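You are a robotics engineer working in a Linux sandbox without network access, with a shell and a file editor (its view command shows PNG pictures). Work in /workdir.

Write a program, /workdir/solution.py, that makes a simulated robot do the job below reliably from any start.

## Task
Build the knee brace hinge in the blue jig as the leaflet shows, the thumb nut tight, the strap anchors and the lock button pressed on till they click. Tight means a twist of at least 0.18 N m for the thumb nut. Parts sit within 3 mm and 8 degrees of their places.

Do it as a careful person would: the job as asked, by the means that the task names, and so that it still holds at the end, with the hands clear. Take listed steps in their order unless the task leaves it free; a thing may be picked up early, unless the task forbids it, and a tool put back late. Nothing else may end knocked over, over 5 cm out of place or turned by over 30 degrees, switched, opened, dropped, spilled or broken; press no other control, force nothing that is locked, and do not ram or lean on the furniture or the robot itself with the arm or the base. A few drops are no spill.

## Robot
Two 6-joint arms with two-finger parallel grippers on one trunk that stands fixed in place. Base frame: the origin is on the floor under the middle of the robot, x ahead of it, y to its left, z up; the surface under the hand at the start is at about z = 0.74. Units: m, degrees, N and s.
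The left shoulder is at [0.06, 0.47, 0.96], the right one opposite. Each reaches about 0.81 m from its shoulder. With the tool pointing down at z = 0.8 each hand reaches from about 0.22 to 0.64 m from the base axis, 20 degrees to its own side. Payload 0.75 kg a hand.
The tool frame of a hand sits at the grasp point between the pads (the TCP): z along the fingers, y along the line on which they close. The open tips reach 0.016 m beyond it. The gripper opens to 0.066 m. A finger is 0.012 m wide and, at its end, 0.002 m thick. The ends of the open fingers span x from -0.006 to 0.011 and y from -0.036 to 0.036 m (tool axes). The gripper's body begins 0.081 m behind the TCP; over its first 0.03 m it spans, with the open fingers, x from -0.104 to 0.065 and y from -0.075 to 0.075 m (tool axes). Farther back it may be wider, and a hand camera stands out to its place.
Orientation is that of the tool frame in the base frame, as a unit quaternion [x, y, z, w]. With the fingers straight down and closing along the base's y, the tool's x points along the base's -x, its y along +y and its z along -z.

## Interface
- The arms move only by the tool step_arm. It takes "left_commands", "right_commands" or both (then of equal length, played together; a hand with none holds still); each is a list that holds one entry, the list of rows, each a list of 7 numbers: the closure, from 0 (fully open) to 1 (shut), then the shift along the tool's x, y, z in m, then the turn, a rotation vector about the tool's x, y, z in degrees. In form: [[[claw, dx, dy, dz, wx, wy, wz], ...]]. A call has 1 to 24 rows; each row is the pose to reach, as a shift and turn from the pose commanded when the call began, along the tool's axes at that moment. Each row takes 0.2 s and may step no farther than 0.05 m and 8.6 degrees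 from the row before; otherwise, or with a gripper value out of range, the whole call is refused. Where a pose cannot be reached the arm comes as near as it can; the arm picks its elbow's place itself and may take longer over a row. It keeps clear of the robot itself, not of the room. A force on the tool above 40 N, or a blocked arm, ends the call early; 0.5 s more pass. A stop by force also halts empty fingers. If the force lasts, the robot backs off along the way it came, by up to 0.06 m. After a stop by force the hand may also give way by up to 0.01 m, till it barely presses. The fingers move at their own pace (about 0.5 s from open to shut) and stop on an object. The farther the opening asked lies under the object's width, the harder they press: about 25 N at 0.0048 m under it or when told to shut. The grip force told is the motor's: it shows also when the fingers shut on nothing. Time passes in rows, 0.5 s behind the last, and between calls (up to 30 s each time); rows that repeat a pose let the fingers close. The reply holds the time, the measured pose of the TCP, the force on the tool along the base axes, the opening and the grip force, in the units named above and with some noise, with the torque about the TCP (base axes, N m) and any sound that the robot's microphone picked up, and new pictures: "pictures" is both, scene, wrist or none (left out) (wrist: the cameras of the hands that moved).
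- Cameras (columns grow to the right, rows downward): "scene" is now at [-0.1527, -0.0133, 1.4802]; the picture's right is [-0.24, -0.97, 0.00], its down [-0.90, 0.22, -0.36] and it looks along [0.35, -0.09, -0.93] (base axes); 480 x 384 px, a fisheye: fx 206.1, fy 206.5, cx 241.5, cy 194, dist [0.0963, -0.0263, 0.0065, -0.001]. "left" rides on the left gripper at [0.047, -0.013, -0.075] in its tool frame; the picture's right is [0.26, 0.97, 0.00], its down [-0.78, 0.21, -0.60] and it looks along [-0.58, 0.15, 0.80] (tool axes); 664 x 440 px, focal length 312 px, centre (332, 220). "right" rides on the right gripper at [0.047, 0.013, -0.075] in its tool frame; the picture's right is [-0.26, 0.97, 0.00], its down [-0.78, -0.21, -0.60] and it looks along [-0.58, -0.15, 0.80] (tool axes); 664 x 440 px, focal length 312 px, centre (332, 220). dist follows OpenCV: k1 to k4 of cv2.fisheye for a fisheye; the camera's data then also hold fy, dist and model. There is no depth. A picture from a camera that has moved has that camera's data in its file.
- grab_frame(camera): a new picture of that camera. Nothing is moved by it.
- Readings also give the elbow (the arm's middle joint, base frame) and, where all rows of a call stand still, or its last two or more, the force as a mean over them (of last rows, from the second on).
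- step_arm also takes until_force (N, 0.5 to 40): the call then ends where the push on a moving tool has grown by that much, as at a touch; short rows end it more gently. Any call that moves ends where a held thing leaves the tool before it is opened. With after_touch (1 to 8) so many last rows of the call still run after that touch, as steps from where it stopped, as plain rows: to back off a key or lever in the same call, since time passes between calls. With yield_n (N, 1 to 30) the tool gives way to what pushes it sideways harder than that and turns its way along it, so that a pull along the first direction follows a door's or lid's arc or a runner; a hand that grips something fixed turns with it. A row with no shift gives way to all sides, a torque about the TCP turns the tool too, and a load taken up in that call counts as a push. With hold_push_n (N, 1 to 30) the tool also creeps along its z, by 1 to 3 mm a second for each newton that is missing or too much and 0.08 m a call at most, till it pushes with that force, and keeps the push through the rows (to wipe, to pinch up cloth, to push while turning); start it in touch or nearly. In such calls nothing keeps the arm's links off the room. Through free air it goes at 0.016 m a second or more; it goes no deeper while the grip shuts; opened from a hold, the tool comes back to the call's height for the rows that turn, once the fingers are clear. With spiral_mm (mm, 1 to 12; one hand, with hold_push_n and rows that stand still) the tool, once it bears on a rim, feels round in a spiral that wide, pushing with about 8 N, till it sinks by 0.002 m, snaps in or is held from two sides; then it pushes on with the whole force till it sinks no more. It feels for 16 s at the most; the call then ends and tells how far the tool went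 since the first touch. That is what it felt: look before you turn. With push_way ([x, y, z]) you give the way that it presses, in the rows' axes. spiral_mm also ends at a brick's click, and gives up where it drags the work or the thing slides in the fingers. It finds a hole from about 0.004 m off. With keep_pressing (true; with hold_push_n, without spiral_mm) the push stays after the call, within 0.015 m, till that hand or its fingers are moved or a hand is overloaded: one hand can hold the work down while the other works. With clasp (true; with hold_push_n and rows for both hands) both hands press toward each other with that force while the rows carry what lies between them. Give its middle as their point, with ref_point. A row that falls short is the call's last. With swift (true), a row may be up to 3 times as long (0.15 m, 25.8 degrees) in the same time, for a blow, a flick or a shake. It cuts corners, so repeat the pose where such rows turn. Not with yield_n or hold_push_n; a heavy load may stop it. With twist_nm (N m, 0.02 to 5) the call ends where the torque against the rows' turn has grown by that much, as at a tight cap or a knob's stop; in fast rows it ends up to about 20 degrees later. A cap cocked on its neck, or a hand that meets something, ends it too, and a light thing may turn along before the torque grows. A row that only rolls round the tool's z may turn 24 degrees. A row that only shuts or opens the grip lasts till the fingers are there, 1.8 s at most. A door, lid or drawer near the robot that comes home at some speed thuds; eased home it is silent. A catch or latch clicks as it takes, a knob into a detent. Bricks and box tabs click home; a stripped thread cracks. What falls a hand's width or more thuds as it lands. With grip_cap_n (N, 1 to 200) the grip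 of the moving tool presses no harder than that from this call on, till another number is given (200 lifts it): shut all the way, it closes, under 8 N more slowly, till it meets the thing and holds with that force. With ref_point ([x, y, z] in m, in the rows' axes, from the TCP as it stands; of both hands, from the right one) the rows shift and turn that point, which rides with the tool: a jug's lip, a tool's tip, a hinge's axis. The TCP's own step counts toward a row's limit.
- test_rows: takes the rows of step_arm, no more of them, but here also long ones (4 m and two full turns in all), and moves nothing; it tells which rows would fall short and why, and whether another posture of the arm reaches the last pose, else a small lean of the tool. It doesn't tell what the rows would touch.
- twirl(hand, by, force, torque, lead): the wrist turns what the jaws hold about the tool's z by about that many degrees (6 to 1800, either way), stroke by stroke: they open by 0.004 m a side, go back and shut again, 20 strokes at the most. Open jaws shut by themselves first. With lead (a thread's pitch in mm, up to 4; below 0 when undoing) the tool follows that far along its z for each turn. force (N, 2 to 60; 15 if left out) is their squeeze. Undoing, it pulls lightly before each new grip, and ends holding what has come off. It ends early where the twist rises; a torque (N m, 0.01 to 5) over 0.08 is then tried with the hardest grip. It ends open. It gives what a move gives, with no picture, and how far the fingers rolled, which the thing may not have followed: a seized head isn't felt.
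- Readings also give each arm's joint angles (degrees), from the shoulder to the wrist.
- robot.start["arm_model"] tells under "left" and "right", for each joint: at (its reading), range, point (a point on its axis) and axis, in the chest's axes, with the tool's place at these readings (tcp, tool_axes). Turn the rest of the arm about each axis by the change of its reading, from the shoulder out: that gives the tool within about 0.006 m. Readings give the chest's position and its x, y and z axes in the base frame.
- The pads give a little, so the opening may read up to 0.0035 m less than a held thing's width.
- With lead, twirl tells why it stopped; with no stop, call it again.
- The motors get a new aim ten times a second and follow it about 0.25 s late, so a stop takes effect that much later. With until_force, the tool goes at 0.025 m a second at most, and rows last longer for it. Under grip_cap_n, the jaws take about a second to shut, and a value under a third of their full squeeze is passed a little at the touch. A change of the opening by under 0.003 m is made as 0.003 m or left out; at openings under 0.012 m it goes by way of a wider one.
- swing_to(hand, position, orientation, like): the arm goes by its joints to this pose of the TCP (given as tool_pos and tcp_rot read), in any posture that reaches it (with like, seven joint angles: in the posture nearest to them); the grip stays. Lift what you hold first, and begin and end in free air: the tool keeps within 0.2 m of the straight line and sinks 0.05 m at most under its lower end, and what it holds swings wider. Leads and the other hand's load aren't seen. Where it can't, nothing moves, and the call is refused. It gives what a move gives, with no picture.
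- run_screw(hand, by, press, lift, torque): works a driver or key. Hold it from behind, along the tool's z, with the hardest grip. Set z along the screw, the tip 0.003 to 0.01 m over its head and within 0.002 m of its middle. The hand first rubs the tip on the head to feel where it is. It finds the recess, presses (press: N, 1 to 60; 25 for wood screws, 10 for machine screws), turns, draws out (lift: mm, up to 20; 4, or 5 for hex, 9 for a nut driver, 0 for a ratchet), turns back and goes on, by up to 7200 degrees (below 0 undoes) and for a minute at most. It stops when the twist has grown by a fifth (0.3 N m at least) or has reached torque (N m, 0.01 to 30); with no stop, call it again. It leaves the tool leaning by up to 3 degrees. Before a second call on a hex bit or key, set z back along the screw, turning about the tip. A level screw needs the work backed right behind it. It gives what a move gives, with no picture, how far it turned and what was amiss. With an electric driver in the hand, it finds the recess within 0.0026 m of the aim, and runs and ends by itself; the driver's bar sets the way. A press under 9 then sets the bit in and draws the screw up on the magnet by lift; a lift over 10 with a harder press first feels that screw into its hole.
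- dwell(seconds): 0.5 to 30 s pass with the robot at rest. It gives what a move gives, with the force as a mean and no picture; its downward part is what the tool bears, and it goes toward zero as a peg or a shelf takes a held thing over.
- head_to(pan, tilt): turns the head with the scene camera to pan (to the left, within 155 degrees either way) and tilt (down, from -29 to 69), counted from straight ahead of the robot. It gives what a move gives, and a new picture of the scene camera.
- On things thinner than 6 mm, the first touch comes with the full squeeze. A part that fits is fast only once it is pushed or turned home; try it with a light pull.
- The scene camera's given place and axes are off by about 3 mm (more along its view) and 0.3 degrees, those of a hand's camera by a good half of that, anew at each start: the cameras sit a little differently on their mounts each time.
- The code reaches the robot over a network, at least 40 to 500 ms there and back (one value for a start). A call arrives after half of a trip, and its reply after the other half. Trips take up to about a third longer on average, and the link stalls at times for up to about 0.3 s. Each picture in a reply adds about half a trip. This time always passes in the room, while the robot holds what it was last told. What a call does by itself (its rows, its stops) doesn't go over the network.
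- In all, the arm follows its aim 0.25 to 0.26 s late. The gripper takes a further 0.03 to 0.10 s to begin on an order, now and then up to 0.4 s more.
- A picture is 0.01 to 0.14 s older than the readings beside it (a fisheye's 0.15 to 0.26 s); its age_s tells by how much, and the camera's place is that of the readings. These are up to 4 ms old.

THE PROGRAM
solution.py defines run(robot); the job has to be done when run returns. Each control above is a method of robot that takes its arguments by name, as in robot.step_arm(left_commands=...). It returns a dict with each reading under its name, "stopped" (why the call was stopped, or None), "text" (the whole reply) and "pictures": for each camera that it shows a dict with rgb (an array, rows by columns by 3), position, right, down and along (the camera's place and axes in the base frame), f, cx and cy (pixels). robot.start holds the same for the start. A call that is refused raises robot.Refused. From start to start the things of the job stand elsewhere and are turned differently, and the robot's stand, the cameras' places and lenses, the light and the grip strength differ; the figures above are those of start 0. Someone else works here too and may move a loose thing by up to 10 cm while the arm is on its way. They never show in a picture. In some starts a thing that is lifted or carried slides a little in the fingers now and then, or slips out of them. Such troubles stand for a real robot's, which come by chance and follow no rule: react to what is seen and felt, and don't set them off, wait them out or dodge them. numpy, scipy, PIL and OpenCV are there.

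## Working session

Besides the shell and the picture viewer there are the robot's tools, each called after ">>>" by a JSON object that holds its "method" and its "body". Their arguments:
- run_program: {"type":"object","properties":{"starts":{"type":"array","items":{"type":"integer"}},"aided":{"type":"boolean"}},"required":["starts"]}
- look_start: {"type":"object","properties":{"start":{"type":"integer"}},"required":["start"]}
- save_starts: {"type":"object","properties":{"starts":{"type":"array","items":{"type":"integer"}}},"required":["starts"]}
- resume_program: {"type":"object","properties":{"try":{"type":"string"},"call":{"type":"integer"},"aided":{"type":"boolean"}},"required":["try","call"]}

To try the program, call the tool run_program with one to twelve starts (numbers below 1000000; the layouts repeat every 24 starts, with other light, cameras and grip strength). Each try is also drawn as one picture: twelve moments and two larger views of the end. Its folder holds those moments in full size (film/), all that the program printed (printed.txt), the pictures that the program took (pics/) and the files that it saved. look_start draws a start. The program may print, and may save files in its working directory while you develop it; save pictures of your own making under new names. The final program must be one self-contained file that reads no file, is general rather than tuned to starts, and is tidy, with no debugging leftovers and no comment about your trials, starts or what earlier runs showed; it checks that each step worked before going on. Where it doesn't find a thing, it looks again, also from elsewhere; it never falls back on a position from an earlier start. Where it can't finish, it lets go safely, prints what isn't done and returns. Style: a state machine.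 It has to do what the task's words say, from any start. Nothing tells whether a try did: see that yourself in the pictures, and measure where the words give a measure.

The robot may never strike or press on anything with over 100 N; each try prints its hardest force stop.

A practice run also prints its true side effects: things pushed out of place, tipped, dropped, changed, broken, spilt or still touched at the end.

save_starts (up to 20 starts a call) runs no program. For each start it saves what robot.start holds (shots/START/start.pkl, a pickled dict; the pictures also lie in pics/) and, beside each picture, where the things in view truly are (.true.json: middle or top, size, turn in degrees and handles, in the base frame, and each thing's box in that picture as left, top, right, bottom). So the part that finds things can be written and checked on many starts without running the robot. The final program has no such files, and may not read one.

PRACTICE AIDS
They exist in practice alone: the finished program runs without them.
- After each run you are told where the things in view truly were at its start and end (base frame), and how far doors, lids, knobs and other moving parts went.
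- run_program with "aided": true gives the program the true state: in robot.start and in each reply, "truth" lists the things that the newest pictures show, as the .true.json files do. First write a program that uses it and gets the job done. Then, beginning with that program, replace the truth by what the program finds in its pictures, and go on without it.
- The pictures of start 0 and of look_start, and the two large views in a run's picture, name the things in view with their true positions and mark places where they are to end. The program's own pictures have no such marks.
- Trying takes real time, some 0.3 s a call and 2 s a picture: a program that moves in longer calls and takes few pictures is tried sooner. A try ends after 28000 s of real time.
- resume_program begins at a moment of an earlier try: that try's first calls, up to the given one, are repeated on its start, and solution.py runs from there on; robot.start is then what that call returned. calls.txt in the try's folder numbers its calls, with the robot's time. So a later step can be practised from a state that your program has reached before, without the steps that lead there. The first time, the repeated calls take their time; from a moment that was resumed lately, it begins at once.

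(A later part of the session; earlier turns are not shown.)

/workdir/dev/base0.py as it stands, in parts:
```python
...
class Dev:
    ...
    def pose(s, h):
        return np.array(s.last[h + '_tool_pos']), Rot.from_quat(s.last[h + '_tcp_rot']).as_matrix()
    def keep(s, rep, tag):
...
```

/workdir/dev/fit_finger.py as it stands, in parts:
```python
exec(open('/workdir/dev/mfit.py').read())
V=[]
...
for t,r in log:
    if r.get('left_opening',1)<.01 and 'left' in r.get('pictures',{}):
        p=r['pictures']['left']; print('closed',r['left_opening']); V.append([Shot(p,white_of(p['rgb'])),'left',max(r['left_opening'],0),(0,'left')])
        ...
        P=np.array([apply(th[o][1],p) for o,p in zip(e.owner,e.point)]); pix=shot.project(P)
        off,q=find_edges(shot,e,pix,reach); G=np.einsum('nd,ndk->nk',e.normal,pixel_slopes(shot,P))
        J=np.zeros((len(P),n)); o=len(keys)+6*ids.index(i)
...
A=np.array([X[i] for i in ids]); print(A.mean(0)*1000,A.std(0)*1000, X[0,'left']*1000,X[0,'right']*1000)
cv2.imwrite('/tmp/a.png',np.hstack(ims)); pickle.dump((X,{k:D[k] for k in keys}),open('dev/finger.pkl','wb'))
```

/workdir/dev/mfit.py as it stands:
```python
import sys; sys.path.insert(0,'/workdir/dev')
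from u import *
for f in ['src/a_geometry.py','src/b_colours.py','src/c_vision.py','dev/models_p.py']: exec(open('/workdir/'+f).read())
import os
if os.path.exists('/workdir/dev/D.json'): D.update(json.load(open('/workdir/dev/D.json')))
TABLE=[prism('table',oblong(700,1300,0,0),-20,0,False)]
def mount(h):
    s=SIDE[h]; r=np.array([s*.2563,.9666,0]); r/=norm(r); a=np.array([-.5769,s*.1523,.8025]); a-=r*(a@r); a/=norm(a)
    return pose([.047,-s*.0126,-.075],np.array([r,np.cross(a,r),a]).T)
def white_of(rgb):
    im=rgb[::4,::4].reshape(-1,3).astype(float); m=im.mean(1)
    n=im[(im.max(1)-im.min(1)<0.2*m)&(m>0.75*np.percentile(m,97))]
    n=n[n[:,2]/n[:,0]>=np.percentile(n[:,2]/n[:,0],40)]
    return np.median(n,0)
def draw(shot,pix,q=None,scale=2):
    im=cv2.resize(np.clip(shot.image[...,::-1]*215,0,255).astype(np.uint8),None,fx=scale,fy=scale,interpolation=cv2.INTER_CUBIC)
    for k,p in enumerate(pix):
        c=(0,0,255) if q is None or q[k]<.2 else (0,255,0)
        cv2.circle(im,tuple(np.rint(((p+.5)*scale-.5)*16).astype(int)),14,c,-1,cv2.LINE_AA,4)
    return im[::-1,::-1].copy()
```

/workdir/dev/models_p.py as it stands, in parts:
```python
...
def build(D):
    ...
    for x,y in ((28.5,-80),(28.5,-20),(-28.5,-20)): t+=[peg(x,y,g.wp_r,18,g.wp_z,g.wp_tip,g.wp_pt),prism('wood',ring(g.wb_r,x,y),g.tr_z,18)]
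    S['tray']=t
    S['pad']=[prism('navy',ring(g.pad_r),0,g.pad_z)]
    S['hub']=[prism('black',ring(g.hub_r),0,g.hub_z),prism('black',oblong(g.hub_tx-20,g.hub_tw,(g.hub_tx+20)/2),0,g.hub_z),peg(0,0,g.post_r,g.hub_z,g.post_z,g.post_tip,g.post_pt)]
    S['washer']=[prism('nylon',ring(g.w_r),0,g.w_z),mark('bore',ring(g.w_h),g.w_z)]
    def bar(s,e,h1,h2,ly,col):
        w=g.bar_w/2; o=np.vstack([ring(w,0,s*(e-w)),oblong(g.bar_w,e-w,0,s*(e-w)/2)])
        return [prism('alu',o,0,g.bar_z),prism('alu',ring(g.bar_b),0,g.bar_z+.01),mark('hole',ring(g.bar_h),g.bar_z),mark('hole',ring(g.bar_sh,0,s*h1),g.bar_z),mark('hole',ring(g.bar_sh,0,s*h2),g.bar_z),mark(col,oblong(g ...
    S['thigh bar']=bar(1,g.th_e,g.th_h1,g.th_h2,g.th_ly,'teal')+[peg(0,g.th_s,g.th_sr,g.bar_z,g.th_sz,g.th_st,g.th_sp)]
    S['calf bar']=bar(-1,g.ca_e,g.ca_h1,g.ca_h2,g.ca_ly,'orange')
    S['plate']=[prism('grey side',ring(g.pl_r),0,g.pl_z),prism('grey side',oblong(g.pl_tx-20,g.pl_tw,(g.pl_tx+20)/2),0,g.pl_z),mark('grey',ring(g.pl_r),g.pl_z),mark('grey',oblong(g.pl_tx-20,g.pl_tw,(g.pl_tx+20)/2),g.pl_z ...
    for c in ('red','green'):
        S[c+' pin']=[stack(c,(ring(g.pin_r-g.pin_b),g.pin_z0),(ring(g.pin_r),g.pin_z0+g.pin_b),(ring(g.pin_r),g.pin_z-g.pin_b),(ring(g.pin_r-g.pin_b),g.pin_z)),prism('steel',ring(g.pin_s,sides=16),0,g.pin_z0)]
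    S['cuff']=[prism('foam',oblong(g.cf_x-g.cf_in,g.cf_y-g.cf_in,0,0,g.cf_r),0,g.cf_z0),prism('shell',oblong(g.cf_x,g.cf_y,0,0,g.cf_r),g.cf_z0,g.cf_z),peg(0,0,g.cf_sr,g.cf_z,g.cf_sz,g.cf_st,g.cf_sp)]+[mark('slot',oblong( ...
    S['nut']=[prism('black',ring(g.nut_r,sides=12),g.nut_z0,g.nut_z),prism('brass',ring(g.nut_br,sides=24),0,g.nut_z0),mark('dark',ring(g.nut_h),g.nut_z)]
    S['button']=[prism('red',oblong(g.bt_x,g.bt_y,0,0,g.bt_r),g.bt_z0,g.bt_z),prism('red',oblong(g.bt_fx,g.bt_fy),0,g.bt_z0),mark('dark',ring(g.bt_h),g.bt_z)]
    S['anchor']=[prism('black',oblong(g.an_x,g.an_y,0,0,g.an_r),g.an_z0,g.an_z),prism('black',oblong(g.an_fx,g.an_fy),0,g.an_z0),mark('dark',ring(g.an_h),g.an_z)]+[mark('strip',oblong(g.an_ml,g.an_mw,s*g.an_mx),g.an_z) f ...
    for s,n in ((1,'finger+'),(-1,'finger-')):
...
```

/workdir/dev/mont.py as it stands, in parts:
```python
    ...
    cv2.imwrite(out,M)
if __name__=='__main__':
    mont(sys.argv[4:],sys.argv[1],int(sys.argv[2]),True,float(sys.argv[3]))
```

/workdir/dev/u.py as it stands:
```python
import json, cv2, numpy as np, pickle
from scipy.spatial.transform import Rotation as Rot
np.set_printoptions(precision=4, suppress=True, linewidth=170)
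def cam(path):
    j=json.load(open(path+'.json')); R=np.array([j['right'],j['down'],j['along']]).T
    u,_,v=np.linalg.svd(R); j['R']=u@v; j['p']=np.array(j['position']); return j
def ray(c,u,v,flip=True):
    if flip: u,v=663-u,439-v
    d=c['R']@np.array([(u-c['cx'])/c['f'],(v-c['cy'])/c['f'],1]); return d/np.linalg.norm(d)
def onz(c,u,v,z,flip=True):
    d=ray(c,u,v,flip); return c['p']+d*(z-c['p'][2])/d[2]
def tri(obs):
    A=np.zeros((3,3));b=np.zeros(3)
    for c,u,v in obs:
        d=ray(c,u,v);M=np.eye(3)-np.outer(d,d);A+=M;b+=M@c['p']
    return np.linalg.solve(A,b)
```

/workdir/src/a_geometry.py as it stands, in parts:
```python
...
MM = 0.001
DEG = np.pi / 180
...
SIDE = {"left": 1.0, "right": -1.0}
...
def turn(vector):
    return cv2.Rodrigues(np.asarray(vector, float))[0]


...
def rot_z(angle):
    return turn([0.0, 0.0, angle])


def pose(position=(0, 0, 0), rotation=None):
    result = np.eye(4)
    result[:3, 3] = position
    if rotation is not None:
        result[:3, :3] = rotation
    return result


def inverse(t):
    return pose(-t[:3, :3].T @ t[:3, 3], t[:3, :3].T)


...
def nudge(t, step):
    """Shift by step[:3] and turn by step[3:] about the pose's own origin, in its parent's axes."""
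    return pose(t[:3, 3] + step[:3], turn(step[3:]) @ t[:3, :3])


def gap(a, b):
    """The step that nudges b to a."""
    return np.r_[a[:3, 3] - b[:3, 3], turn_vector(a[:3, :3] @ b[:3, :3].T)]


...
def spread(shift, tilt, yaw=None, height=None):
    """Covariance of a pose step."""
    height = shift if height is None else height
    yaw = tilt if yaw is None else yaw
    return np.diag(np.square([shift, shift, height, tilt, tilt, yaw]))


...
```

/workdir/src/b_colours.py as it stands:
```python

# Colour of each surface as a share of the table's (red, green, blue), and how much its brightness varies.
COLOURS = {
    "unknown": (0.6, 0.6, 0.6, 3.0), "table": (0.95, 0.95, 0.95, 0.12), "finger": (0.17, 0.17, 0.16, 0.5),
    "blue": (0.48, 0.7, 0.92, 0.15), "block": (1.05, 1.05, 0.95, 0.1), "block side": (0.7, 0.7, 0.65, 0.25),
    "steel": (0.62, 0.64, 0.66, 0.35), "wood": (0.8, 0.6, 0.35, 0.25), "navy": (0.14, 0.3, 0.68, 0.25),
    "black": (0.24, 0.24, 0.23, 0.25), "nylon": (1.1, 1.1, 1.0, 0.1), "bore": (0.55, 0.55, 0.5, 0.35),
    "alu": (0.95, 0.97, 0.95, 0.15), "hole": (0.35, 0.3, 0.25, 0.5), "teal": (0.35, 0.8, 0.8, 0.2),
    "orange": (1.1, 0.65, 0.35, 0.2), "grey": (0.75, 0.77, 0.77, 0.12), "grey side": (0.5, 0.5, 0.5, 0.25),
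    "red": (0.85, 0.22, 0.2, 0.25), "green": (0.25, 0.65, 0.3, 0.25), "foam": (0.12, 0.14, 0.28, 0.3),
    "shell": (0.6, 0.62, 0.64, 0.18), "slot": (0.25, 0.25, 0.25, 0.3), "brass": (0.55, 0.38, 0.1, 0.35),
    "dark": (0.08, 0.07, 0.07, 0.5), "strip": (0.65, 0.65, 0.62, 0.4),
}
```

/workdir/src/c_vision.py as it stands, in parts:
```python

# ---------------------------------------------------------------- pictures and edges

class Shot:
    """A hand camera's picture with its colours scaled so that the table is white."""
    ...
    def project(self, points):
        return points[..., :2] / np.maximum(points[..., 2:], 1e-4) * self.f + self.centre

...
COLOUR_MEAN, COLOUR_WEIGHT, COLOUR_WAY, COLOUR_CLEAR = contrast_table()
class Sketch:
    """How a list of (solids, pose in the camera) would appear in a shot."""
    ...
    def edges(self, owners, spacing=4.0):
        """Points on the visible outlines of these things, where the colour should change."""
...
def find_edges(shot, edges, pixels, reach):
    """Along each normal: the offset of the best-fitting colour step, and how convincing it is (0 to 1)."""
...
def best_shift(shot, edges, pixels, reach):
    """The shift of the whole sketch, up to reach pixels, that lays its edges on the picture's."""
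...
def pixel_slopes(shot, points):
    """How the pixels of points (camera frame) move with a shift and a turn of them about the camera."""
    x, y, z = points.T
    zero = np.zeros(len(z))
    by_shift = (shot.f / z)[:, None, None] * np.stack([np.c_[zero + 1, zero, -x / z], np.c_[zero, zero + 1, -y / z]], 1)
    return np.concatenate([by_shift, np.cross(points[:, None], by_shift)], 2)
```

View /tmp/a.png

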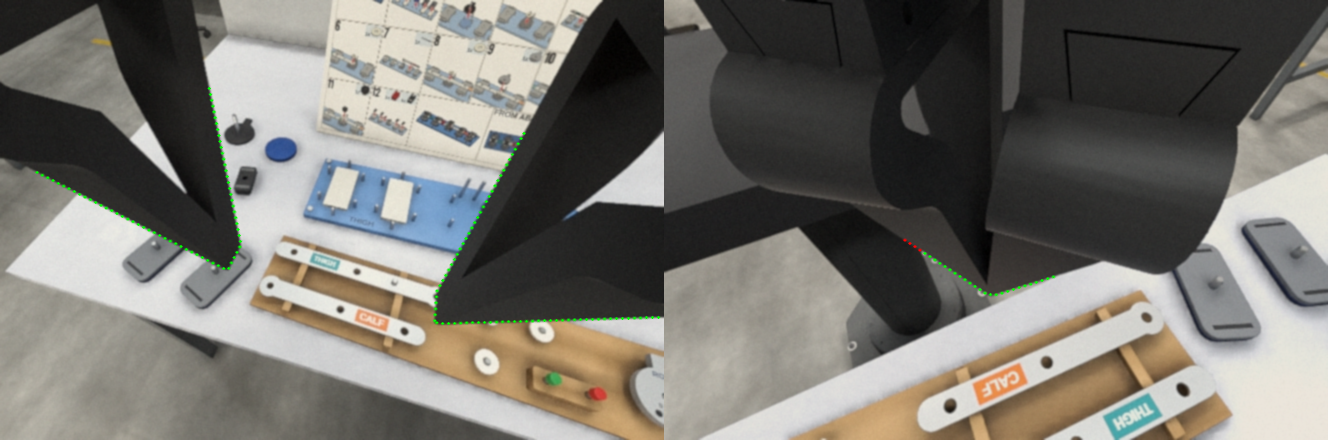

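```bash
cd /workdir && python3 - <<'E'
import pickle,json
X,F=pickle.load(open('dev/finger.pkl','rb'))
D={k:float(v) for k,v in F.items()}; D.update(pb_cy=-102,tr_cy=17,tr_y=510,ra1=110,ra2=235,yA=193,yB=104,yC=-94,yD=-173)
json.dump(D,open('dev/D.json','w'))
E
cat > dev/fit_model.py <<'E'
exec(open('/workdir/dev/mfit.py').read())
X,_=pickle.load(open('dev/finger.pkl','rb'))
def P(x,y,z,yaw): return pose([x,y,z],rot_z((yaw+90)*DEG))
tray=P(.442,-.082,.74,-93)@pose([-.0285,.08,0])
def ont(x,y,z): return tray@pose([x*MM,y*MM,z*MM])
tight=spread(.0005,.001,.01,.0002)
B=[['jig',P(.5856,.009,.74,-89.85),spread(.01,1e-4,.03,1e-5)],['tray',tray,spread(.0004,1e-4,.005,1e-5)]]
for k,T in [('washer',ont(28.5,-80,18)),('washer',ont(28.5,-20,18)),('washer',ont(-28.5,-20,18)),('plate',ont(-4.8,-200,18)),('green pin',ont(-28.5,-80.8,8)),('red pin',ont(-28.5,-122.8,8)),('thigh bar',ont(28.8,45,18)),('calf bar',ont(-26.2,250,18)),
  ('pad',P(.657,.335,.74,-87)),('hub',P(.684,.426,.74,-90)@pose([-.0075,0,0])),('cuff',P(.406,.33,.74,-112)),('cuff',P(.417,.427,.74,-110)),('cuff',P(.462,-.322,.74,-86)),('cuff',P(.509,-.473,.74,-72)),
  ('nut',P(.656,-.278,.74,-113)),('button',P(.771,-.35,.74,-117)),('anchor',P(.57,.363,.74,-79)),('anchor',P(.579,.451,.74,-55)),('anchor',P(.675,-.339,.74,-89)),('anchor',P(.571,-.384,.74,-85))]: B.append([k,T,tight])
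B[16][2]=spread(.0005,.001,.3,.0002)
V=[]
for run in ('004','006'):
  for n,(t,r) in enumerate(pickle.load(open(f'runs/{run}_start0/log.pkl','rb'))):
    for h,p in r.get('pictures',{}).items():
        if h=='scene' or h+'_tool_pos' not in r or r[h+'_opening']<.06: continue
        T=pose(r[h+'_tool_pos'],Rot.from_quat(r[h+'_tcp_rot']).as_matrix())
        if T[2,3]>.96 or T[0,0]>0.5: continue
        Mo=nudge(mount(h),X[0,h]); C=T@Mo; az=np.arctan2(T[1,3]-.47*SIDE[h],T[0,3]-.06)
        d=rot_z(az-(-.7*SIDE[h]))@np.array([-2.5,2,1.7] if h=='left' else [3,2.7,-3.2])*DEG
        moved=[tt for tt in r.get('truth',[])]
        V.append(dict(shot=Shot(p,white_of(p['rgb'])),h=h,T=T,Mo=Mo,C0=nudge(C,np.r_[0,0,0,d]),C=nudge(C,np.r_[0,0,0,d]),name=f'{run}_{n}',truth=moved,q=r[h+'_joint angles']))
for v in V:
    v['skip']=set()
    for k,(nm,T,_) in enumerate(B):
        full={'nut':'thumb nut','anchor':'strap anchor'}.get(nm)
        if full and v['name'][:3]=='006':
            n=int(v['name'][4:])
            if (k==18 and n>20) or (k in (16,20) and n>=48): v['skip'].add(k)
print(len(V),[v['name'] for v in V])
B0=[b[1].copy() for b in B]
st='dev/state.pkl'
if os.path.exists(st) and 'fresh' not in sys.argv:
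    Cs,Bs=pickle.load(open(st,'rb'))
    for v in V: v['C']=Cs.get(v['name'],v['C'])
    for b,T in zip(B,Bs): b[1]=T
FIX=set('f_xa f_xb f_y0 f_to f_xf f_yi f_xn f_yo f_yn pad_z pin_z cf_sz nut_z bt_z an_z post_z th_sz pl_z w_z bar_z pp_z cf_in'.split())
keys=[k for k in D if k not in FIX]; D0=dict(D)
def things(v,S):
    C=inverse(v['C']); Mi=inverse(v['Mo'])
    return [(S[b[0]],C@b[1]) for b in B]+[(TABLE,C@pose([.69,0,.74])),(S['finger+'],Mi@pose([0,.033,0])),(S['finger-'],Mi@pose([0,-.033,0]))]
def step(reach,dims,shift=0):
    S=build(D); n=len(keys)+6*len(B)+6*len(V); H=np.zeros((n,n)); b=np.zeros(n); rr=[]
    if dims:
        dS={}
        for k,key in enumerate(keys):
            s2=build({**D,key:D[key]+.01})
            for nm in S:
                for a,c in zip(S[nm],s2[nm]):
                    if a.corners.shape==c.corners.shape and np.abs(a.corners-c.corners).max()>1e-9: dS.setdefault(id(a),[]).append((k,(c.corners-a.corners)/.01))
    for vi,v in enumerate(V):
        shot=v['shot']; own=[k for k in range(len(B)) if k not in v['skip']]
        for rep in range(2 if shift else 1):
            th=things(v,S); sk=Sketch(shot,th); e=sk.edges(own,3)
            Ts=np.array([t[1] for t in th])[e.owner]; Pc=np.einsum('nij,nj->ni',Ts[:,:3,:3],e.point)+Ts[:,:3,3]; pix=shot.project(Pc)
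            if shift and rep==0 and len(pix)>5:
                sh=best_shift(shot,e,pix,shift); v['C']=v['C']@pose(rotation=turn(np.array([sh[1],-sh[0],0])/shot.f/1.1))
        if len(pix)<5: continue
        off,q=find_edges(shot,e,pix,reach); G=np.einsum('nd,ndk->nk',e.normal,pixel_slopes(shot,Pc)); Rm=v['C'][:3,:3].T
        J=np.zeros((len(pix),n)); o=len(keys)+6*len(B)+6*vi; J[:,o:o+3]=-G[:,:3]@Rm; J[:,o+3:o+6]=-G[:,3:]@Rm
        gw=G[:,:3]@Rm; lever=np.einsum('nij,nj->ni',np.array([x[1] for x in B])[e.owner][:,:3,:3],e.point)
        J[np.arange(len(pix))[:,None],len(keys)+6*e.owner[:,None]+np.arange(6)]=np.c_[gw,np.cross(lever,gw)]
        if dims:
            gl=np.einsum('ni,nij->nj',G[:,:3],Ts[:,:3,:3]); pc=e.source[:,0].astype(int)
            for k in np.unique(pc):
                m=np.flatnonzero(pc==k); a,bb,t=e.source[m,1].astype(int),e.source[m,2].astype(int),e.source[m,3:]
                for kk,dv in dS.get(id(sk.pieces[k][1]),[]): J[m,kk]=(gl[m]*(dv[a]*(1-t)+dv[bb]*t)).sum(1)
        w=q*COLOUR_CLEAR[e.inner,e.outer]/(1+(off/(reach/4))**2)/(reach/3)**2; H+=J.T@(J*w[:,None]); b+=J.T@(w*off); rr+=list(off[q>.3])
        v.update(pix=pix,qq=q*(np.abs(off)<1.2),off=off,e=e,sk=sk)
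    for k,nm in enumerate(keys): s=1/dims**2 if dims else 1e6; H[k,k]+=s; b[k]+=(D0[nm]-D[nm])*s
    for j,x in enumerate(B):
        o=len(keys)+6*j; W=np.linalg.inv(x[2]); H[o:o+6,o:o+6]+=W; b[o:o+6]+=W@gap(B0[j],x[1])
    for j,v in enumerate(V):
        o=len(keys)+6*len(B)+6*j; W=np.linalg.inv(spread(.006,.02)); H[o:o+6,o:o+6]+=W; b[o:o+6]+=W@gap(v['C0'],v['C'])
    x=np.linalg.solve(H,b)
    for k,nm in enumerate(keys): D[nm]+=float(x[k])
    for j,y in enumerate(B): y[1]=nudge(y[1],x[len(keys)+6*j:][:6])
    for j,v in enumerate(V): v['C']=nudge(v['C'],x[len(keys)+6*len(B)+6*j:][:6])
    print(reach,len(rr),np.median(np.abs(rr)).round(3),flush=True)
    return np.sqrt(np.diag(np.linalg.inv(H)))[:len(keys)]
def save():
    pickle.dump(({v['name']:v['C'] for v in V},[b[1] for b in B]),open(st,'wb')); json.dump(D,open('dev/D.json','w'))
    os.makedirs('/tmp/v',exist_ok=True)
    for v in V:
        if 'pix' in v: im=draw(v['shot'],v['pix'],v['qq'],2); cv2.putText(im,v['name'],(5,40),0,1.2,(0,255,255),2); cv2.imwrite(f'/tmp/v/{v["name"]}.png',im)
    print(' '.join(f"{v['name']}:{(v['qq']>.2).mean():.2f}" for v in V if 'pix' in v))
if __name__=='__main__':
    if 'fresh' in sys.argv:
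        step(14,0,30)
        for r in (14,10,10,8): step(r,0)
    for r in eval(sys.argv[1]): sd=step(r,3)
    print(' '.join(f'{k}={D[k]:.1f}'+(f'(±{s:.1f})' if s>.25 else '') for k,s in zip(keys,sd))); save()
E
time python3 dev/fit_model.py "[10,8,8,6,6,5,4,4]" fresh
```

```text
47 ['004_1', '004_2', '004_3', '004_4', '004_5', '004_6', '004_7', '004_8', '004_9', '004_11', '004_12', '004_13', '004_14', '006_17', '006_18', '006_19', '006_20', '006_21', '006_22', '006_23', '006_24', '006_25', '006_26', '006_27', '006_28', '006_29', '006_30', '006_31', '006_32', '006_33', '006_35', '006_36', '006_37', '006_38', '006_39', '006_40', '006_41', '006_42', '006_43', '006_44', '006_45', '006_46', '006_47', '006_48', '006_49', '006_50', '006_51']
14 30638 1.828
14 31481 1.078
10 31474 0.936
10 31429 0.885
8 31364 0.86
10 31416 0.838
8 31930 0.307
8 32115 0.275
6 32069 0.265
6 32106 0.255
5 31997 0.25
4 31925 0.241
4 31987 0.234
j_x=60.8 j_l=239.0 j_r=-219.0 j_z=12.4 yA=195.0 yB=105.0 yC=-95.0 yD=-174.9 bx=79.8 by=37.8 zT=19.0 zC=26.1 pr=2.8 p_sy=28.5 p_sx=28.0 p_ex=51.2 pT=28.0 pC=35.1 p_tip=2.0 p_pt=1.9 h_xy=23.1 pH=28.5 t_x=38.1 t_y=10.6 t_z=55.6 bo_x=51.8 bo_l=230.9 bo_r=-211.1 bo_rad=3.9 bo_z=16.7 tr_x=109.9 tr_y=519.4(±0.3) tr_z=7.0 tr_cx=1.5 tr_cy=9.8 ra_x=94.5(±2.8) ra_y=7.0(±3.0) ra_cx=-0.9(±2.3) ra1=110.0(±3.0) ra2=235.0(±3.0) ra_z=17.0(±2.2) pb_x=20.0(±3.0) pb_y=62.0(±3.0) pb_cx=-28.5(±3.0) pb_cy=-102.0(±3.0) pb_z=22.0(±3.0) pb_r=3.0(±3.0) wp_r=1.8(±0.7) wp_z=23.3 wp_tip=2.0(±3.0) wp_pt=2.8 wb_r=6.0(±3.0) pad_r=28.0 hub_r=28.7 hub_z=5.4 hub_tx=43.7(±0.3) hub_tw=13.2(±0.3) post_r=3.9 post_tip=1.9(±1.4) post_pt=3.1(±0.5) w_r=13.0 w_h=4.5 bar_w=21.6 bar_b=13.7 bar_h=4.5 bar_sh=4.8 th_e=221.3 th_h1=104.9 th_h2=194.7 th_s=55.0 th_sr=4.0 th_st=2.4(±0.4) th_sp=2.1(±0.6) th_ly=149.9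 lab_l=39.7 lab_w=15.7 ca_e=198.7(±0.3) ca_h1=94.8 ca_h2=174.7 ca_ly=134.8 pl_r=29.0 pl_tx=44.0 pl_tw=14.2 pl_h=4.4 pl_hr=21.5 pl_ha=29.9 pl_hh=3.4 pin_r=5.8 pin_z0=24.9(±0.3) pin_s=3.2(±0.3) pin_b=0.8 cf_x=94.7 cf_y=49.4 cf_r=12.0 cf_z=11.1 cf_z0=5.6 cf_sr=4.1(±1.4) cf_st=2.9(±2.2) cf_sp=1.5(±0.9) cf_mx=38.1 cf_ml=3.9 cf_mw=33.9 nut_r=17.8 nut_z0=12.0 nut_br=8.6 nut_h=4.1 bt_x=33.0(±1.0) bt_y=21.2(±0.3) bt_r=4.0(±0.9) bt_z0=4.0(±0.4) bt_fx=29.0(±0.8) bt_fy=15.7(±0.5) bt_h=5.6(±1.1) an_x=51.0 an_y=27.3 an_r=3.3 an_z0=3.5 an_fx=49.8 an_fy=21.6(±0.3) an_h=4.6 an_mx=18.6 an_ml=5.4 an_mw=22.2
004_1:0.82 004_2:0.91 004_3:0.81 004_4:0.86 004_5:0.80 004_6:0.85 004_7:0.86 004_8:0.89 004_9:0.94 004_11:0.84 004_12:0.81 004_13:0.85 004_14:0.93 006_17:0.89 006_18:0.95 006_19:0.88 006_20:0.96 006_21:0.93 006_22:0.92 006_23:0.88 006_24:0.91 006_25:0.82 006_26:0.88 006_27:0.86 006_28:0.88 006_29:0.89 006_30:0.93 006_31:0.93 006_32:0.91 006_33:0.86 006_35:0.91 006_36:0.94 006_37:0.93 006_38:0.90 006_39:0.92 006_40:0.87 006_41:0.87 006_42:0.89 006_43:0.87 006_44:0.83 006_45:0.82 006_46:0.94 006_47:0.97 006_48:0.78 006_49:0.78 006_50:1.00 006_51:0.92
real	0m52.859s
user	1m14.277s
sys	0m1.397s
```

```bash
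cd /workdir && python3 - <<'E'
import cv2,numpy as np
def c(n,x0,y0,x1,y1,w=640,h=400):
    im=cv2.imread(f'/tmp/v/{n}.png')[2*y0:2*y1,2*x0:2*x1]; return cv2.resize(im,(w,h),interpolation=cv2.INTER_AREA)
cv2.imwrite('/tmp/a.png',np.vstack([np.hstack([c('006_44',230,170,630,420),c('006_38',140,160,460,360),c('006_33',240,150,560,350)]),np.hstack([c('006_51',210,190,450,340),c('006_48',230,140,470,290),c('006_21',230,190,438,320)]),np.hstack([c('006_32',100,140,500,390),c('006_46',250,150,450,275),c('006_50',250,170,650,420)])]))
E
```

```text
(no output)
```

View /tmp/a.png

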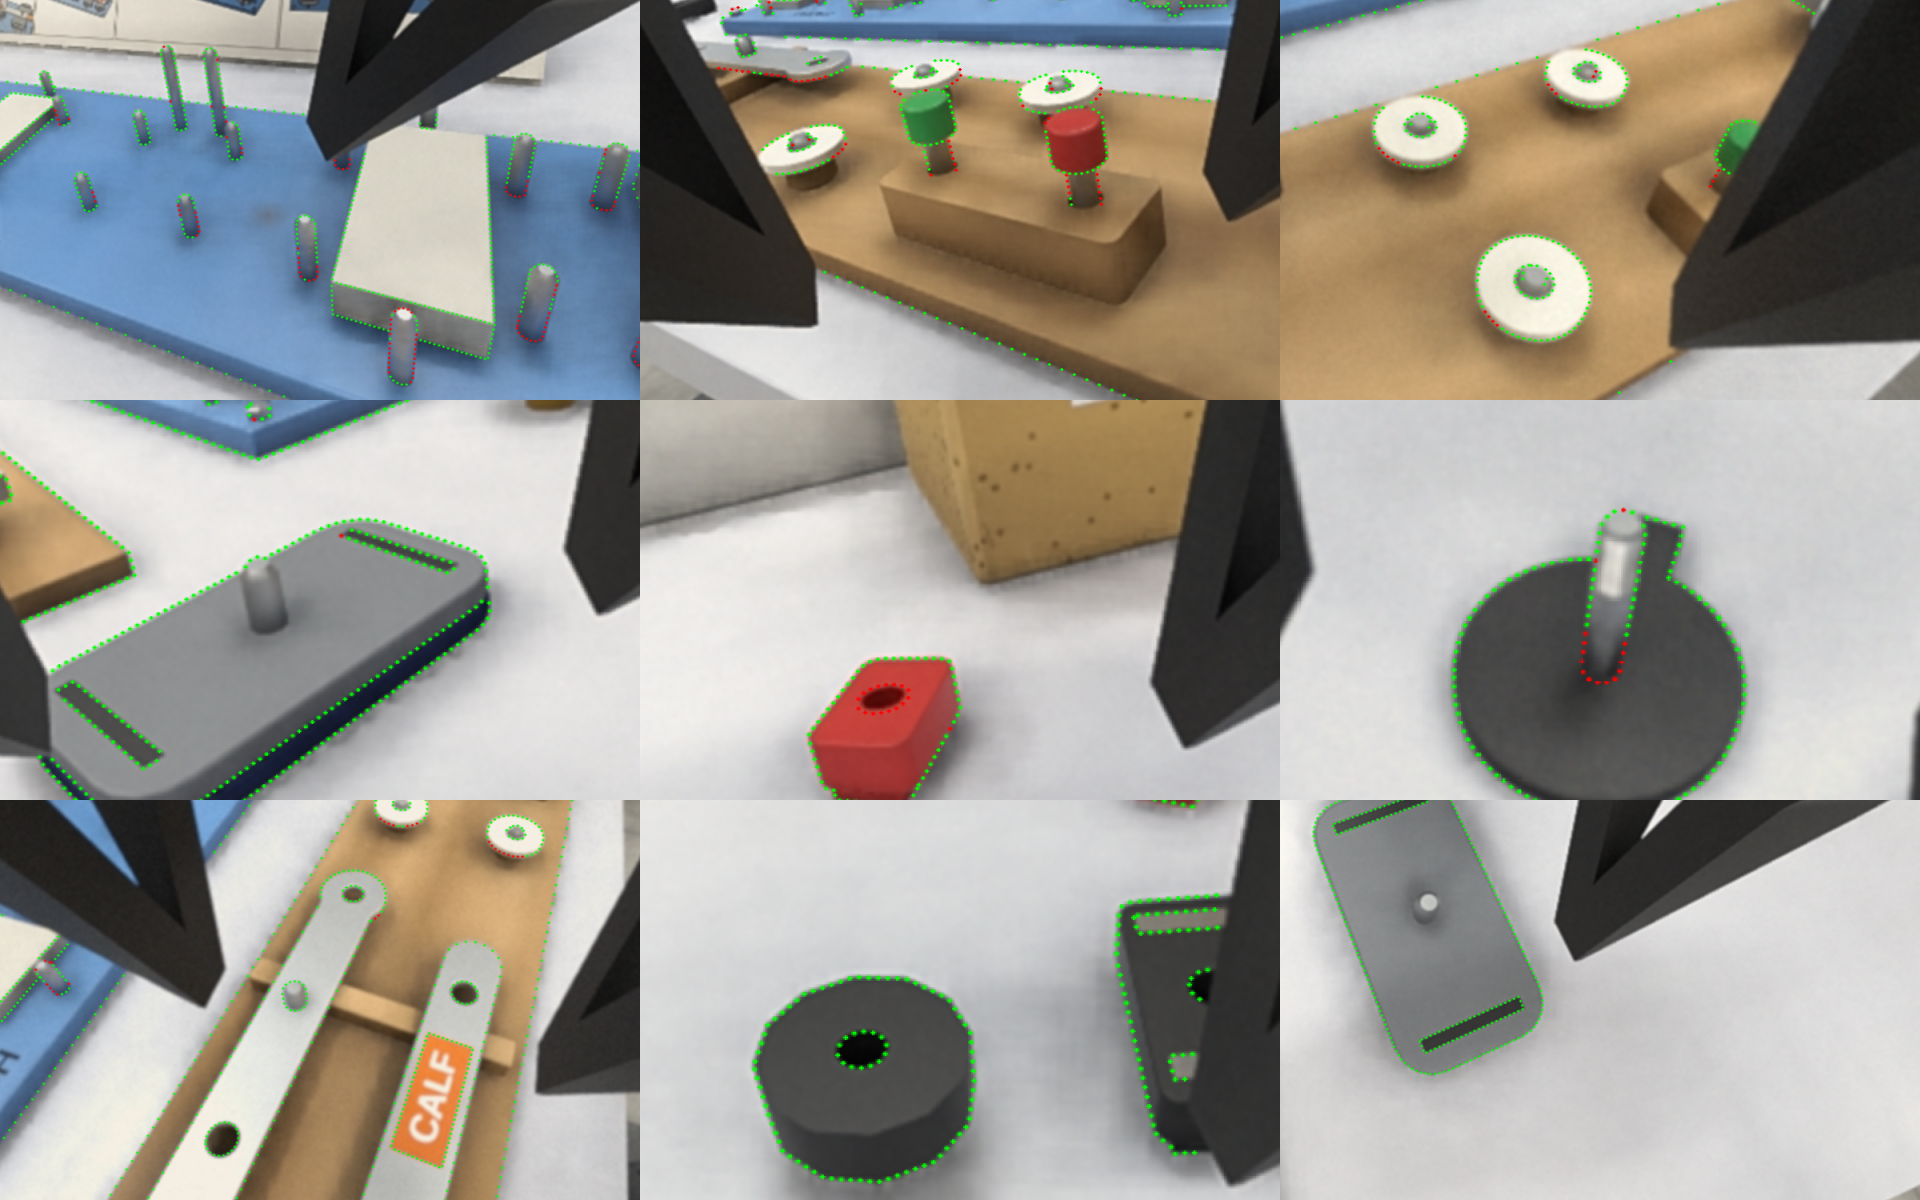

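```bash
cd /workdir
cat > dev/armerr.py <<'E'
import sys; sys.argv=['x']; __name__='m'
exec(open('/workdir/dev/fit_model.py').read())
def fk(h,q,full=False):
    s=SIDE[h]; T=pose([.06,.47*s,.96]); ax=[]
    def j(T,a,ang): ax.append((T[:3,3].copy(),T[:3,:3]@a)); return T@pose(rotation=turn(np.array(a,float)*ang))
    T=j(T,[0,0,-s],q[0]); T=j(T,[0,1,0],q[1]); T=T@pose([.06,0,.3])
    e=np.arctan2(.06,.3)
    T=j(T,[0,1,0],q[2]-np.pi/2+e); T=T@pose([.3,0,0])
    T=j(T,[-s,0,0],q[3]); T=j(T,[0,1,0],q[4]); T=j(T,[-s,0,0],q[5])
    T=T@pose([.2,0,0],np.array([[0,0,1],[0,1,0],[-1,0,0.]]))
    return (T,ax) if full else T
for v in V:
    q=np.delete(v['q'],2)*DEG; v['qq']=q; true=v['C']@inverse(v['Mo']); v['true']=true
    a=gap(v['T'],fk(v['h'],q)); b=gap(true,v['T'])
    T,ax=fk(v['h'],q,True); J=np.array([np.r_[np.cross(w,T[:3,3]-p),w] for p,w in ax]).T; v['J']=J; v['b']=b
    print(v['name'],v['h'][0],np.round(q/DEG).astype(int),(a[:3]*1000).round(1),(a[3:]/DEG).round(1),'|',(b[:3]*1000).round(1),(b[3:]/DEG).round(1),'|',(np.linalg.solve(J,b)/DEG).round(1))
pickle.dump([{k:v[k] for k in ('name','h','qq','T','true','J','b')} for v in V],open('dev/armerr.pkl','wb')); print(B[0][1])
E
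python3 dev/armerr.py | tail -52
```

```text
47 ['004_1', '004_2', '004_3', '004_4', '004_5', '004_6', '004_7', '004_8', '004_9', '004_11', '004_12', '004_13', '004_14', '006_17', '006_18', '006_19', '006_20', '006_21', '006_22', '006_23', '006_24', '006_25', '006_26', '006_27', '006_28', '006_29', '006_30', '006_31', '006_32', '006_33', '006_35', '006_36', '006_37', '006_38', '006_39', '006_40', '006_41', '006_42', '006_43', '006_44', '006_45', '006_46', '006_47', '006_48', '006_49', '006_50', '006_51']
004_1 l [ 48  39  57 -16  66  42] [ 32.4 -35.5  67.9] [-8.5 -7.6  0. ] | [-2.   2.2  1.2] [-2.2  1.5  1.7] | [-0.9 -1.   1.1  2.6 -0.7  0.3]
004_2 l [ 34  38  67 -19  44  35] [ 46.1 -30.9  73.3] [-6.4 -9.6  0.1] | [-4.1  3.7  1.1] [-2.5  0.3  1.9] | [-0.7 -1.5  2.5  1.8 -1.9  1.1]
004_3 l [ 39  42  60 -19  41  30] [ 38.6 -32.5  77.3] [-7.2 -8.7 -0. ] | [ 0.   3.6 -0.9] [-2.8  1.4  2. ] | [-1.  -0.6  1.   3.  -1.2  0.2]
004_4 l [ 45  47  54 -23  38  32] [ 33.6 -33.4  80.7] [-8.  -8.   0.1] | [ 1.7  4.3 -0.4] [-2.8  1.7  1.8] | [-1.1 -0.6  1.   3.4 -1.3 -0.2]
004_5 l [ 33  46  66 -21  37  36] [ 51.7 -33.1  69.4] [-6.2 -9.5  0.1] | [-0.5  4.4  1.2] [-2.5  0.9  2.3] | [-1.  -0.8  1.1  2.8 -1.  -0. ]
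004_6 l [ 39  48  57 -17  42  29] [ 42.6 -33.9  73.5] [-7.1 -8.8  0.2] | [-0.8  4.2  1.3] [-2.5  1.2  1.9] | [-0.9 -1.   1.5  2.8 -1.2  0. ]
004_7 l [ 45  52  53 -16  36  24] [ 37.9 -38.6  77.1] [-8. -8.  0.] | [0.1 4.5 2.2] [-2.4  1.3  2. ] | [-0.8 -1.1  1.8  2.5 -1.4  0.5]
004_8 l [48 52 44 -5 75 29] [ 34.9 -38.2  60.3] [-8.5 -7.6 -0. ] | [-2.1  1.1  3.1] [-2.   1.6  1.8] | [-0.8 -1.2  1.5  2.7 -0.8  0.2]
004_9 l [43 46 60  0 75 43] [ 44.2 -41.2  52.1] [-7.7 -8.4  0. ] | [-1.6  0.1  3.2] [-2.1  1.3  1.9] | [-1.  -0.9  1.   2.7 -0.6 -0.3]
004_11 r [ 48  38  57 -17  66  42] [31.7 35.9 68.3] [ 8.4 -7.6  0. ] | [-0.6 -3.3 -1.5] [ 3.  2. -3.] | [-1.3 -0.8  1.1  3.4 -1.1  1.1]
004_12 r [ 42  46  54 -27  47  44] [35.7 31.7 76.8] [ 7.6 -8.5 -0. ] | [ 2.  -5.6 -3.2] [ 3.2  2.2 -2.8] | [-1.4 -0.1  0.2  3.9 -0.5  0.3]
004_13 r [ 42  50  57 -31  41  50] [40.7 36.1 73.4] [ 7.6 -8.4 -0.1] | [ 1.2 -7.3 -1.5] [ 3.5  1.8 -3.2] | [-1.4 -0.8  1.3  3.6 -1.4  0.8]
004_14 r [42 47 59  0 75 43] [44.9 41.5 50. ] [ 7.6 -8.4  0.1] | [-0.3 -1.5  1.1] [ 2.2  1.6 -3.9] | [-1.4 -0.6  0.9  3.3 -0.7  1. ]
006_17 l [ 20  13 122   1  44 -42] [ 80.2 -28.5  34.3] [ -3.8 -10.6   0. ] | [-0.3 -0.8  1.4] [-1.9  0.3  3. ] | [-1.5 -0.4  0.2  3.1 -0.1 -1.1]
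006_18 l [14 37 84  0 59 13] [ 72.3 -17.2  42.9] [ -2.6 -11.1  -0. ] | [-0.3  0.1  0.9] [-2.2  0.1  2.5] | [-1.2 -0.4  0.5  2.8 -0.5 -0.6]
006_19 l [12 58 45  4 97 12] [ 53.  -11.   40.2] [ -2.3 -11.1   0. ] | [-0.8 -0.   1.6] [-2.2  0.1  1.8] | [-1.  -0.8  1.2  2.3 -0.8 -0.2]
006_20 l [  3  35  95  18  44 -70] [79.9 -4.1 43.2] [ -0.6 -11.3   0. ] | [1.7 1.9 2.2] [-2.2 -0.1  2.7] | [-1.4 -0.2  0.3  3.3 -0.  -1.4]
006_21 l [ 6 43 68 -1 59  6] [64.8 -6.  56.6] [ -1.1 -11.3   0. ] | [-0.6  2.1  1.1] [-2.6 -0.1  2.2] | [-1.3 -0.5  0.7  3.  -0.6 -0.6]
006_22 l [ 16  44  78 -34  41  69] [ 67.9 -19.9  57.7] [ -3.2 -10.9   0.1] | [-1.3  3.9 -1. ] [-2.   0.4  3.1] | [-1.  -0.  -0.3  2.9  0.2  0. ]
006_23 l [16 47 68 -3 56 17] [ 66.  -18.3  53.3] [ -3.  -10.8   0.1] | [-0.9  1.4  1.3] [-2.3  0.1  2.3] | [-1.  -0.6  0.9  2.7 -0.8 -0.3]
006_24 l [ 11  39  98  30  10 -37] [ 79.8 -16.   54.3] [ -2.2 -11.    0. ] | [1.3 5.7 0.3] [-2.8 -0.7  2.6] | [ -1.6  -0.1   1.1  17.   -1.  -14.9]
006_25 l [34 49 51 -1 79 34] [ 45.6 -31.1  54.1] [-6.3 -9.5  0.1] | [-1.4  0.1  2.1] [-2.2  1.1  1.8] | [-0.9 -0.7  0.9  2.6 -0.5 -0.1]
006_26 l [ 29  49  55   0  77 -20] [ 51.  -28.5  51.6] [ -5.6 -10.    0. ] | [-1.4 -0.2  1.8] [-2.4  0.9  2. ] | [-1.  -0.7  1.   2.7 -0.6 -0.2]
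006_27 l [ 35  44  63   3  64 -17] [ 50.  -34.7  58.4] [-6.5 -9.3  0.1] | [-0.7  0.4  3.1] [-2.3  1.2  1.9] | [-1.  -0.7  0.8  2.9 -0.4 -0.5]
006_28 l [41 45 68  2 40 -5] [ 48.9 -43.1  65.8] [-7.4 -8.6  0.1] | [0.6 2.1 3.5] [-2.3  1.4  2.1] | [-1.  -0.8  0.9  3.6 -0.6 -1. ]
006_29 l [41 48 74  6 22 -9] [ 53.6 -46.1  67.1] [-7.5 -8.7 -0. ] | [2.  3.2 3.1] [-2.2  1.3  2.5] | [-1.  -0.6  0.8  4.6 -0.5 -1.9]
006_30 l [40 40 62 12 94 39] [ 40.5 -34.8  41.1] [-7.2 -8.6  0.1] | [-1.2 -1.1  4.2] [-1.9  1.2  1.6] | [-0.9 -0.7  0.7  2.3 -0.2 -0.3]
006_31 l [ 32  24 101   1  55 -58] [ 65.  -40.7  42.3] [-6.  -9.6 -0. ] | [-0.9 -1.4  1.7] [-2.1  0.8  2.7] | [-1.2 -0.5  0.3  3.1 -0.3 -0.7]
006_32 l [ 44  35  80   0  64 -46] [ 50.5 -48.   47.8] [-7.9 -8.1  0.2] | [-1.8 -0.9  2.6] [-2.1  1.3  2.3] | [-1.  -0.7  0.6  2.9 -0.4 -0.4]
006_33 l [55 45 69 -1 56  6] [ 38.7 -55.7  54.7] [-9.3 -6.4 -0. ] | [-1.4 -0.5  3.8] [-1.8  1.7  2.3] | [-0.8 -0.8  0.6  2.9 -0.3 -0.2]
006_35 r [33 41 76 13 84 29] [55.8 35.9 32.5] [ 6.2 -9.4 -0.1] | [0.4 1.2 2.7] [ 1.5  1.1 -4.2] | [-1.5 -0.4  0.6  3.  -0.3  0.9]
006_36 r [ 37  20 116   4  35 -15] [67.8 50.8 39.1] [ 6.7 -9.  -0. ] | [ 0.6 -2.8  0.9] [ 2.   1.3 -5.1] | [-2.1 -0.4  0.6  4.4 -0.3 -0.6]
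006_37 r [ 57  29  95 -11  50  63] [41.6 64.4 45.6] [ 9.5 -6.2 -0.1] | [-1.  -3.6 -0.8] [ 1.8  1.8 -4.6] | [-1.6 -0.5  0.7  3.5 -0.7  0.6]
006_38 r [ 51  23 122   0   6   1] [55.2 67.1 45.3] [ 8.8 -7.2 -0. ] | [ 4.7 -7.2  0.8] [ 1.8  1.8 -5. ] | [ -2.1  -0.4   0.7  15.4  -0.5 -11.8]
006_39 r [45 50 57  7 81 43] [42.7 42.3 46.8] [ 7.9 -8.1 -0. ] | [ 0.2 -0.8  1.9] [ 1.8  1.6 -3.9] | [-1.4 -0.6  1.   3.1 -0.7  1. ]
006_40 r [ 46  29 110  15  10 -18] [58.3 59.8 52.4] [ 8.2 -7.9 -0. ] | [ 5.1 -7.3  1.6] [ 2.2  1.9 -5. ] | [-2.  -0.5  0.8 10.5 -0.3 -6.5]
006_41 r [35 55 42 -1 84 35] [43.  30.  53.8] [ 6.5 -9.3 -0. ] | [ 0.1 -1.2  1. ] [ 2.4  1.3 -3.4] | [-1.3 -0.6  0.8  3.2 -0.6  1.1]
006_42 r [ 31  50  52   0  78 -18] [49.7 29.4 52.5] [ 5.8 -9.8  0. ] | [ 0.  -1.2  1.6] [ 2.6  1.3 -3.8] | [-1.5 -0.5  0.6  3.4 -0.4  1. ]
006_43 r [ 36  44  61   2  65 -16] [48.8 35.7 58.7] [ 6.6 -9.3 -0. ] | [ 0.7 -2.   1.9] [ 2.8  1.8 -3.8] | [-1.5 -0.5  0.6  3.7 -0.3  0.5]
006_44 r [43 46 66  1 42 -3] [46.4 43.5 67.2] [ 7.8 -8.3 -0.2] | [ 2.6 -4.9  1.8] [ 2.8  2.2 -3.8] | [-1.6 -0.6  0.9  4.3 -0.6 -0.1]
006_45 r [43 50 74  5 19 -6] [52.  47.3 67.2] [ 7.7 -8.3 -0.1] | [ 4.8 -7.9  1.8] [ 2.8  2.  -4.2] | [-1.6 -0.6  1.2  6.1 -0.9 -1.9]
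006_46 r [18 47 65  0 59 -2] [62.8 21.3 55.7] [  3.6 -10.7  -0. ] | [ 0.7 -2.6  1.7] [ 3.1  0.7 -4.2] | [-1.6 -0.4  0.5  3.8 -0.4  0.5]
006_47 r [ 18  40  99  29   2 -30] [77.1 25.2 56.4] [  3.6 -10.8  -0.1] | [  2.8 -10.5   1.9] [ 3.1  0.6 -4.9] | [ -1.9  -0.4   0.6  55.8   0.1 -51.7]
006_48 r [11 53 63  0 34  0] [64.5 12.4 67.8] [  2.1 -11.1   0.1] | [ 3.4 -7.2  1. ] [ 3.7  0.6 -3.6] | [-1.8  0.2 -0.6  5.3  0.4 -1.4]
006_49 r [ 20  62  52 -40  40  65] [58.1 20.7 68.4] [  3.9 -10.8   0. ] | [ 0.6 -8.6 -2.6] [ 3.6  0.4 -3.7] | [-1.6 -0.2 -0.   3.9 -0.8  0.3]
006_50 r [20 37 85  6 78 17] [66.9 24.1 31.5] [  3.8 -10.7  -0.1] | [0.1 0.5 1.8] [ 2.3  0.4 -4.5] | [-1.8 -0.6  0.7  3.4 -0.6  0.4]
006_51 r [  -1   21  125   55   36 -118] [86.  -1.4 32.2] [ -0.2 -11.2  -0. ] | [ 4.6 -5.4  3.4] [ 2.1  0.9 -5.3] | [-2.4 -0.1  0.3  3.3  1.1  0.3]
[[ 1.      0.0003  0.0001  0.5918]
 [-0.0003  1.     -0.      0.0099]
 [-0.0001  0.      1.      0.74  ]
 [ 0.      0.      0.      1.    ]]
```

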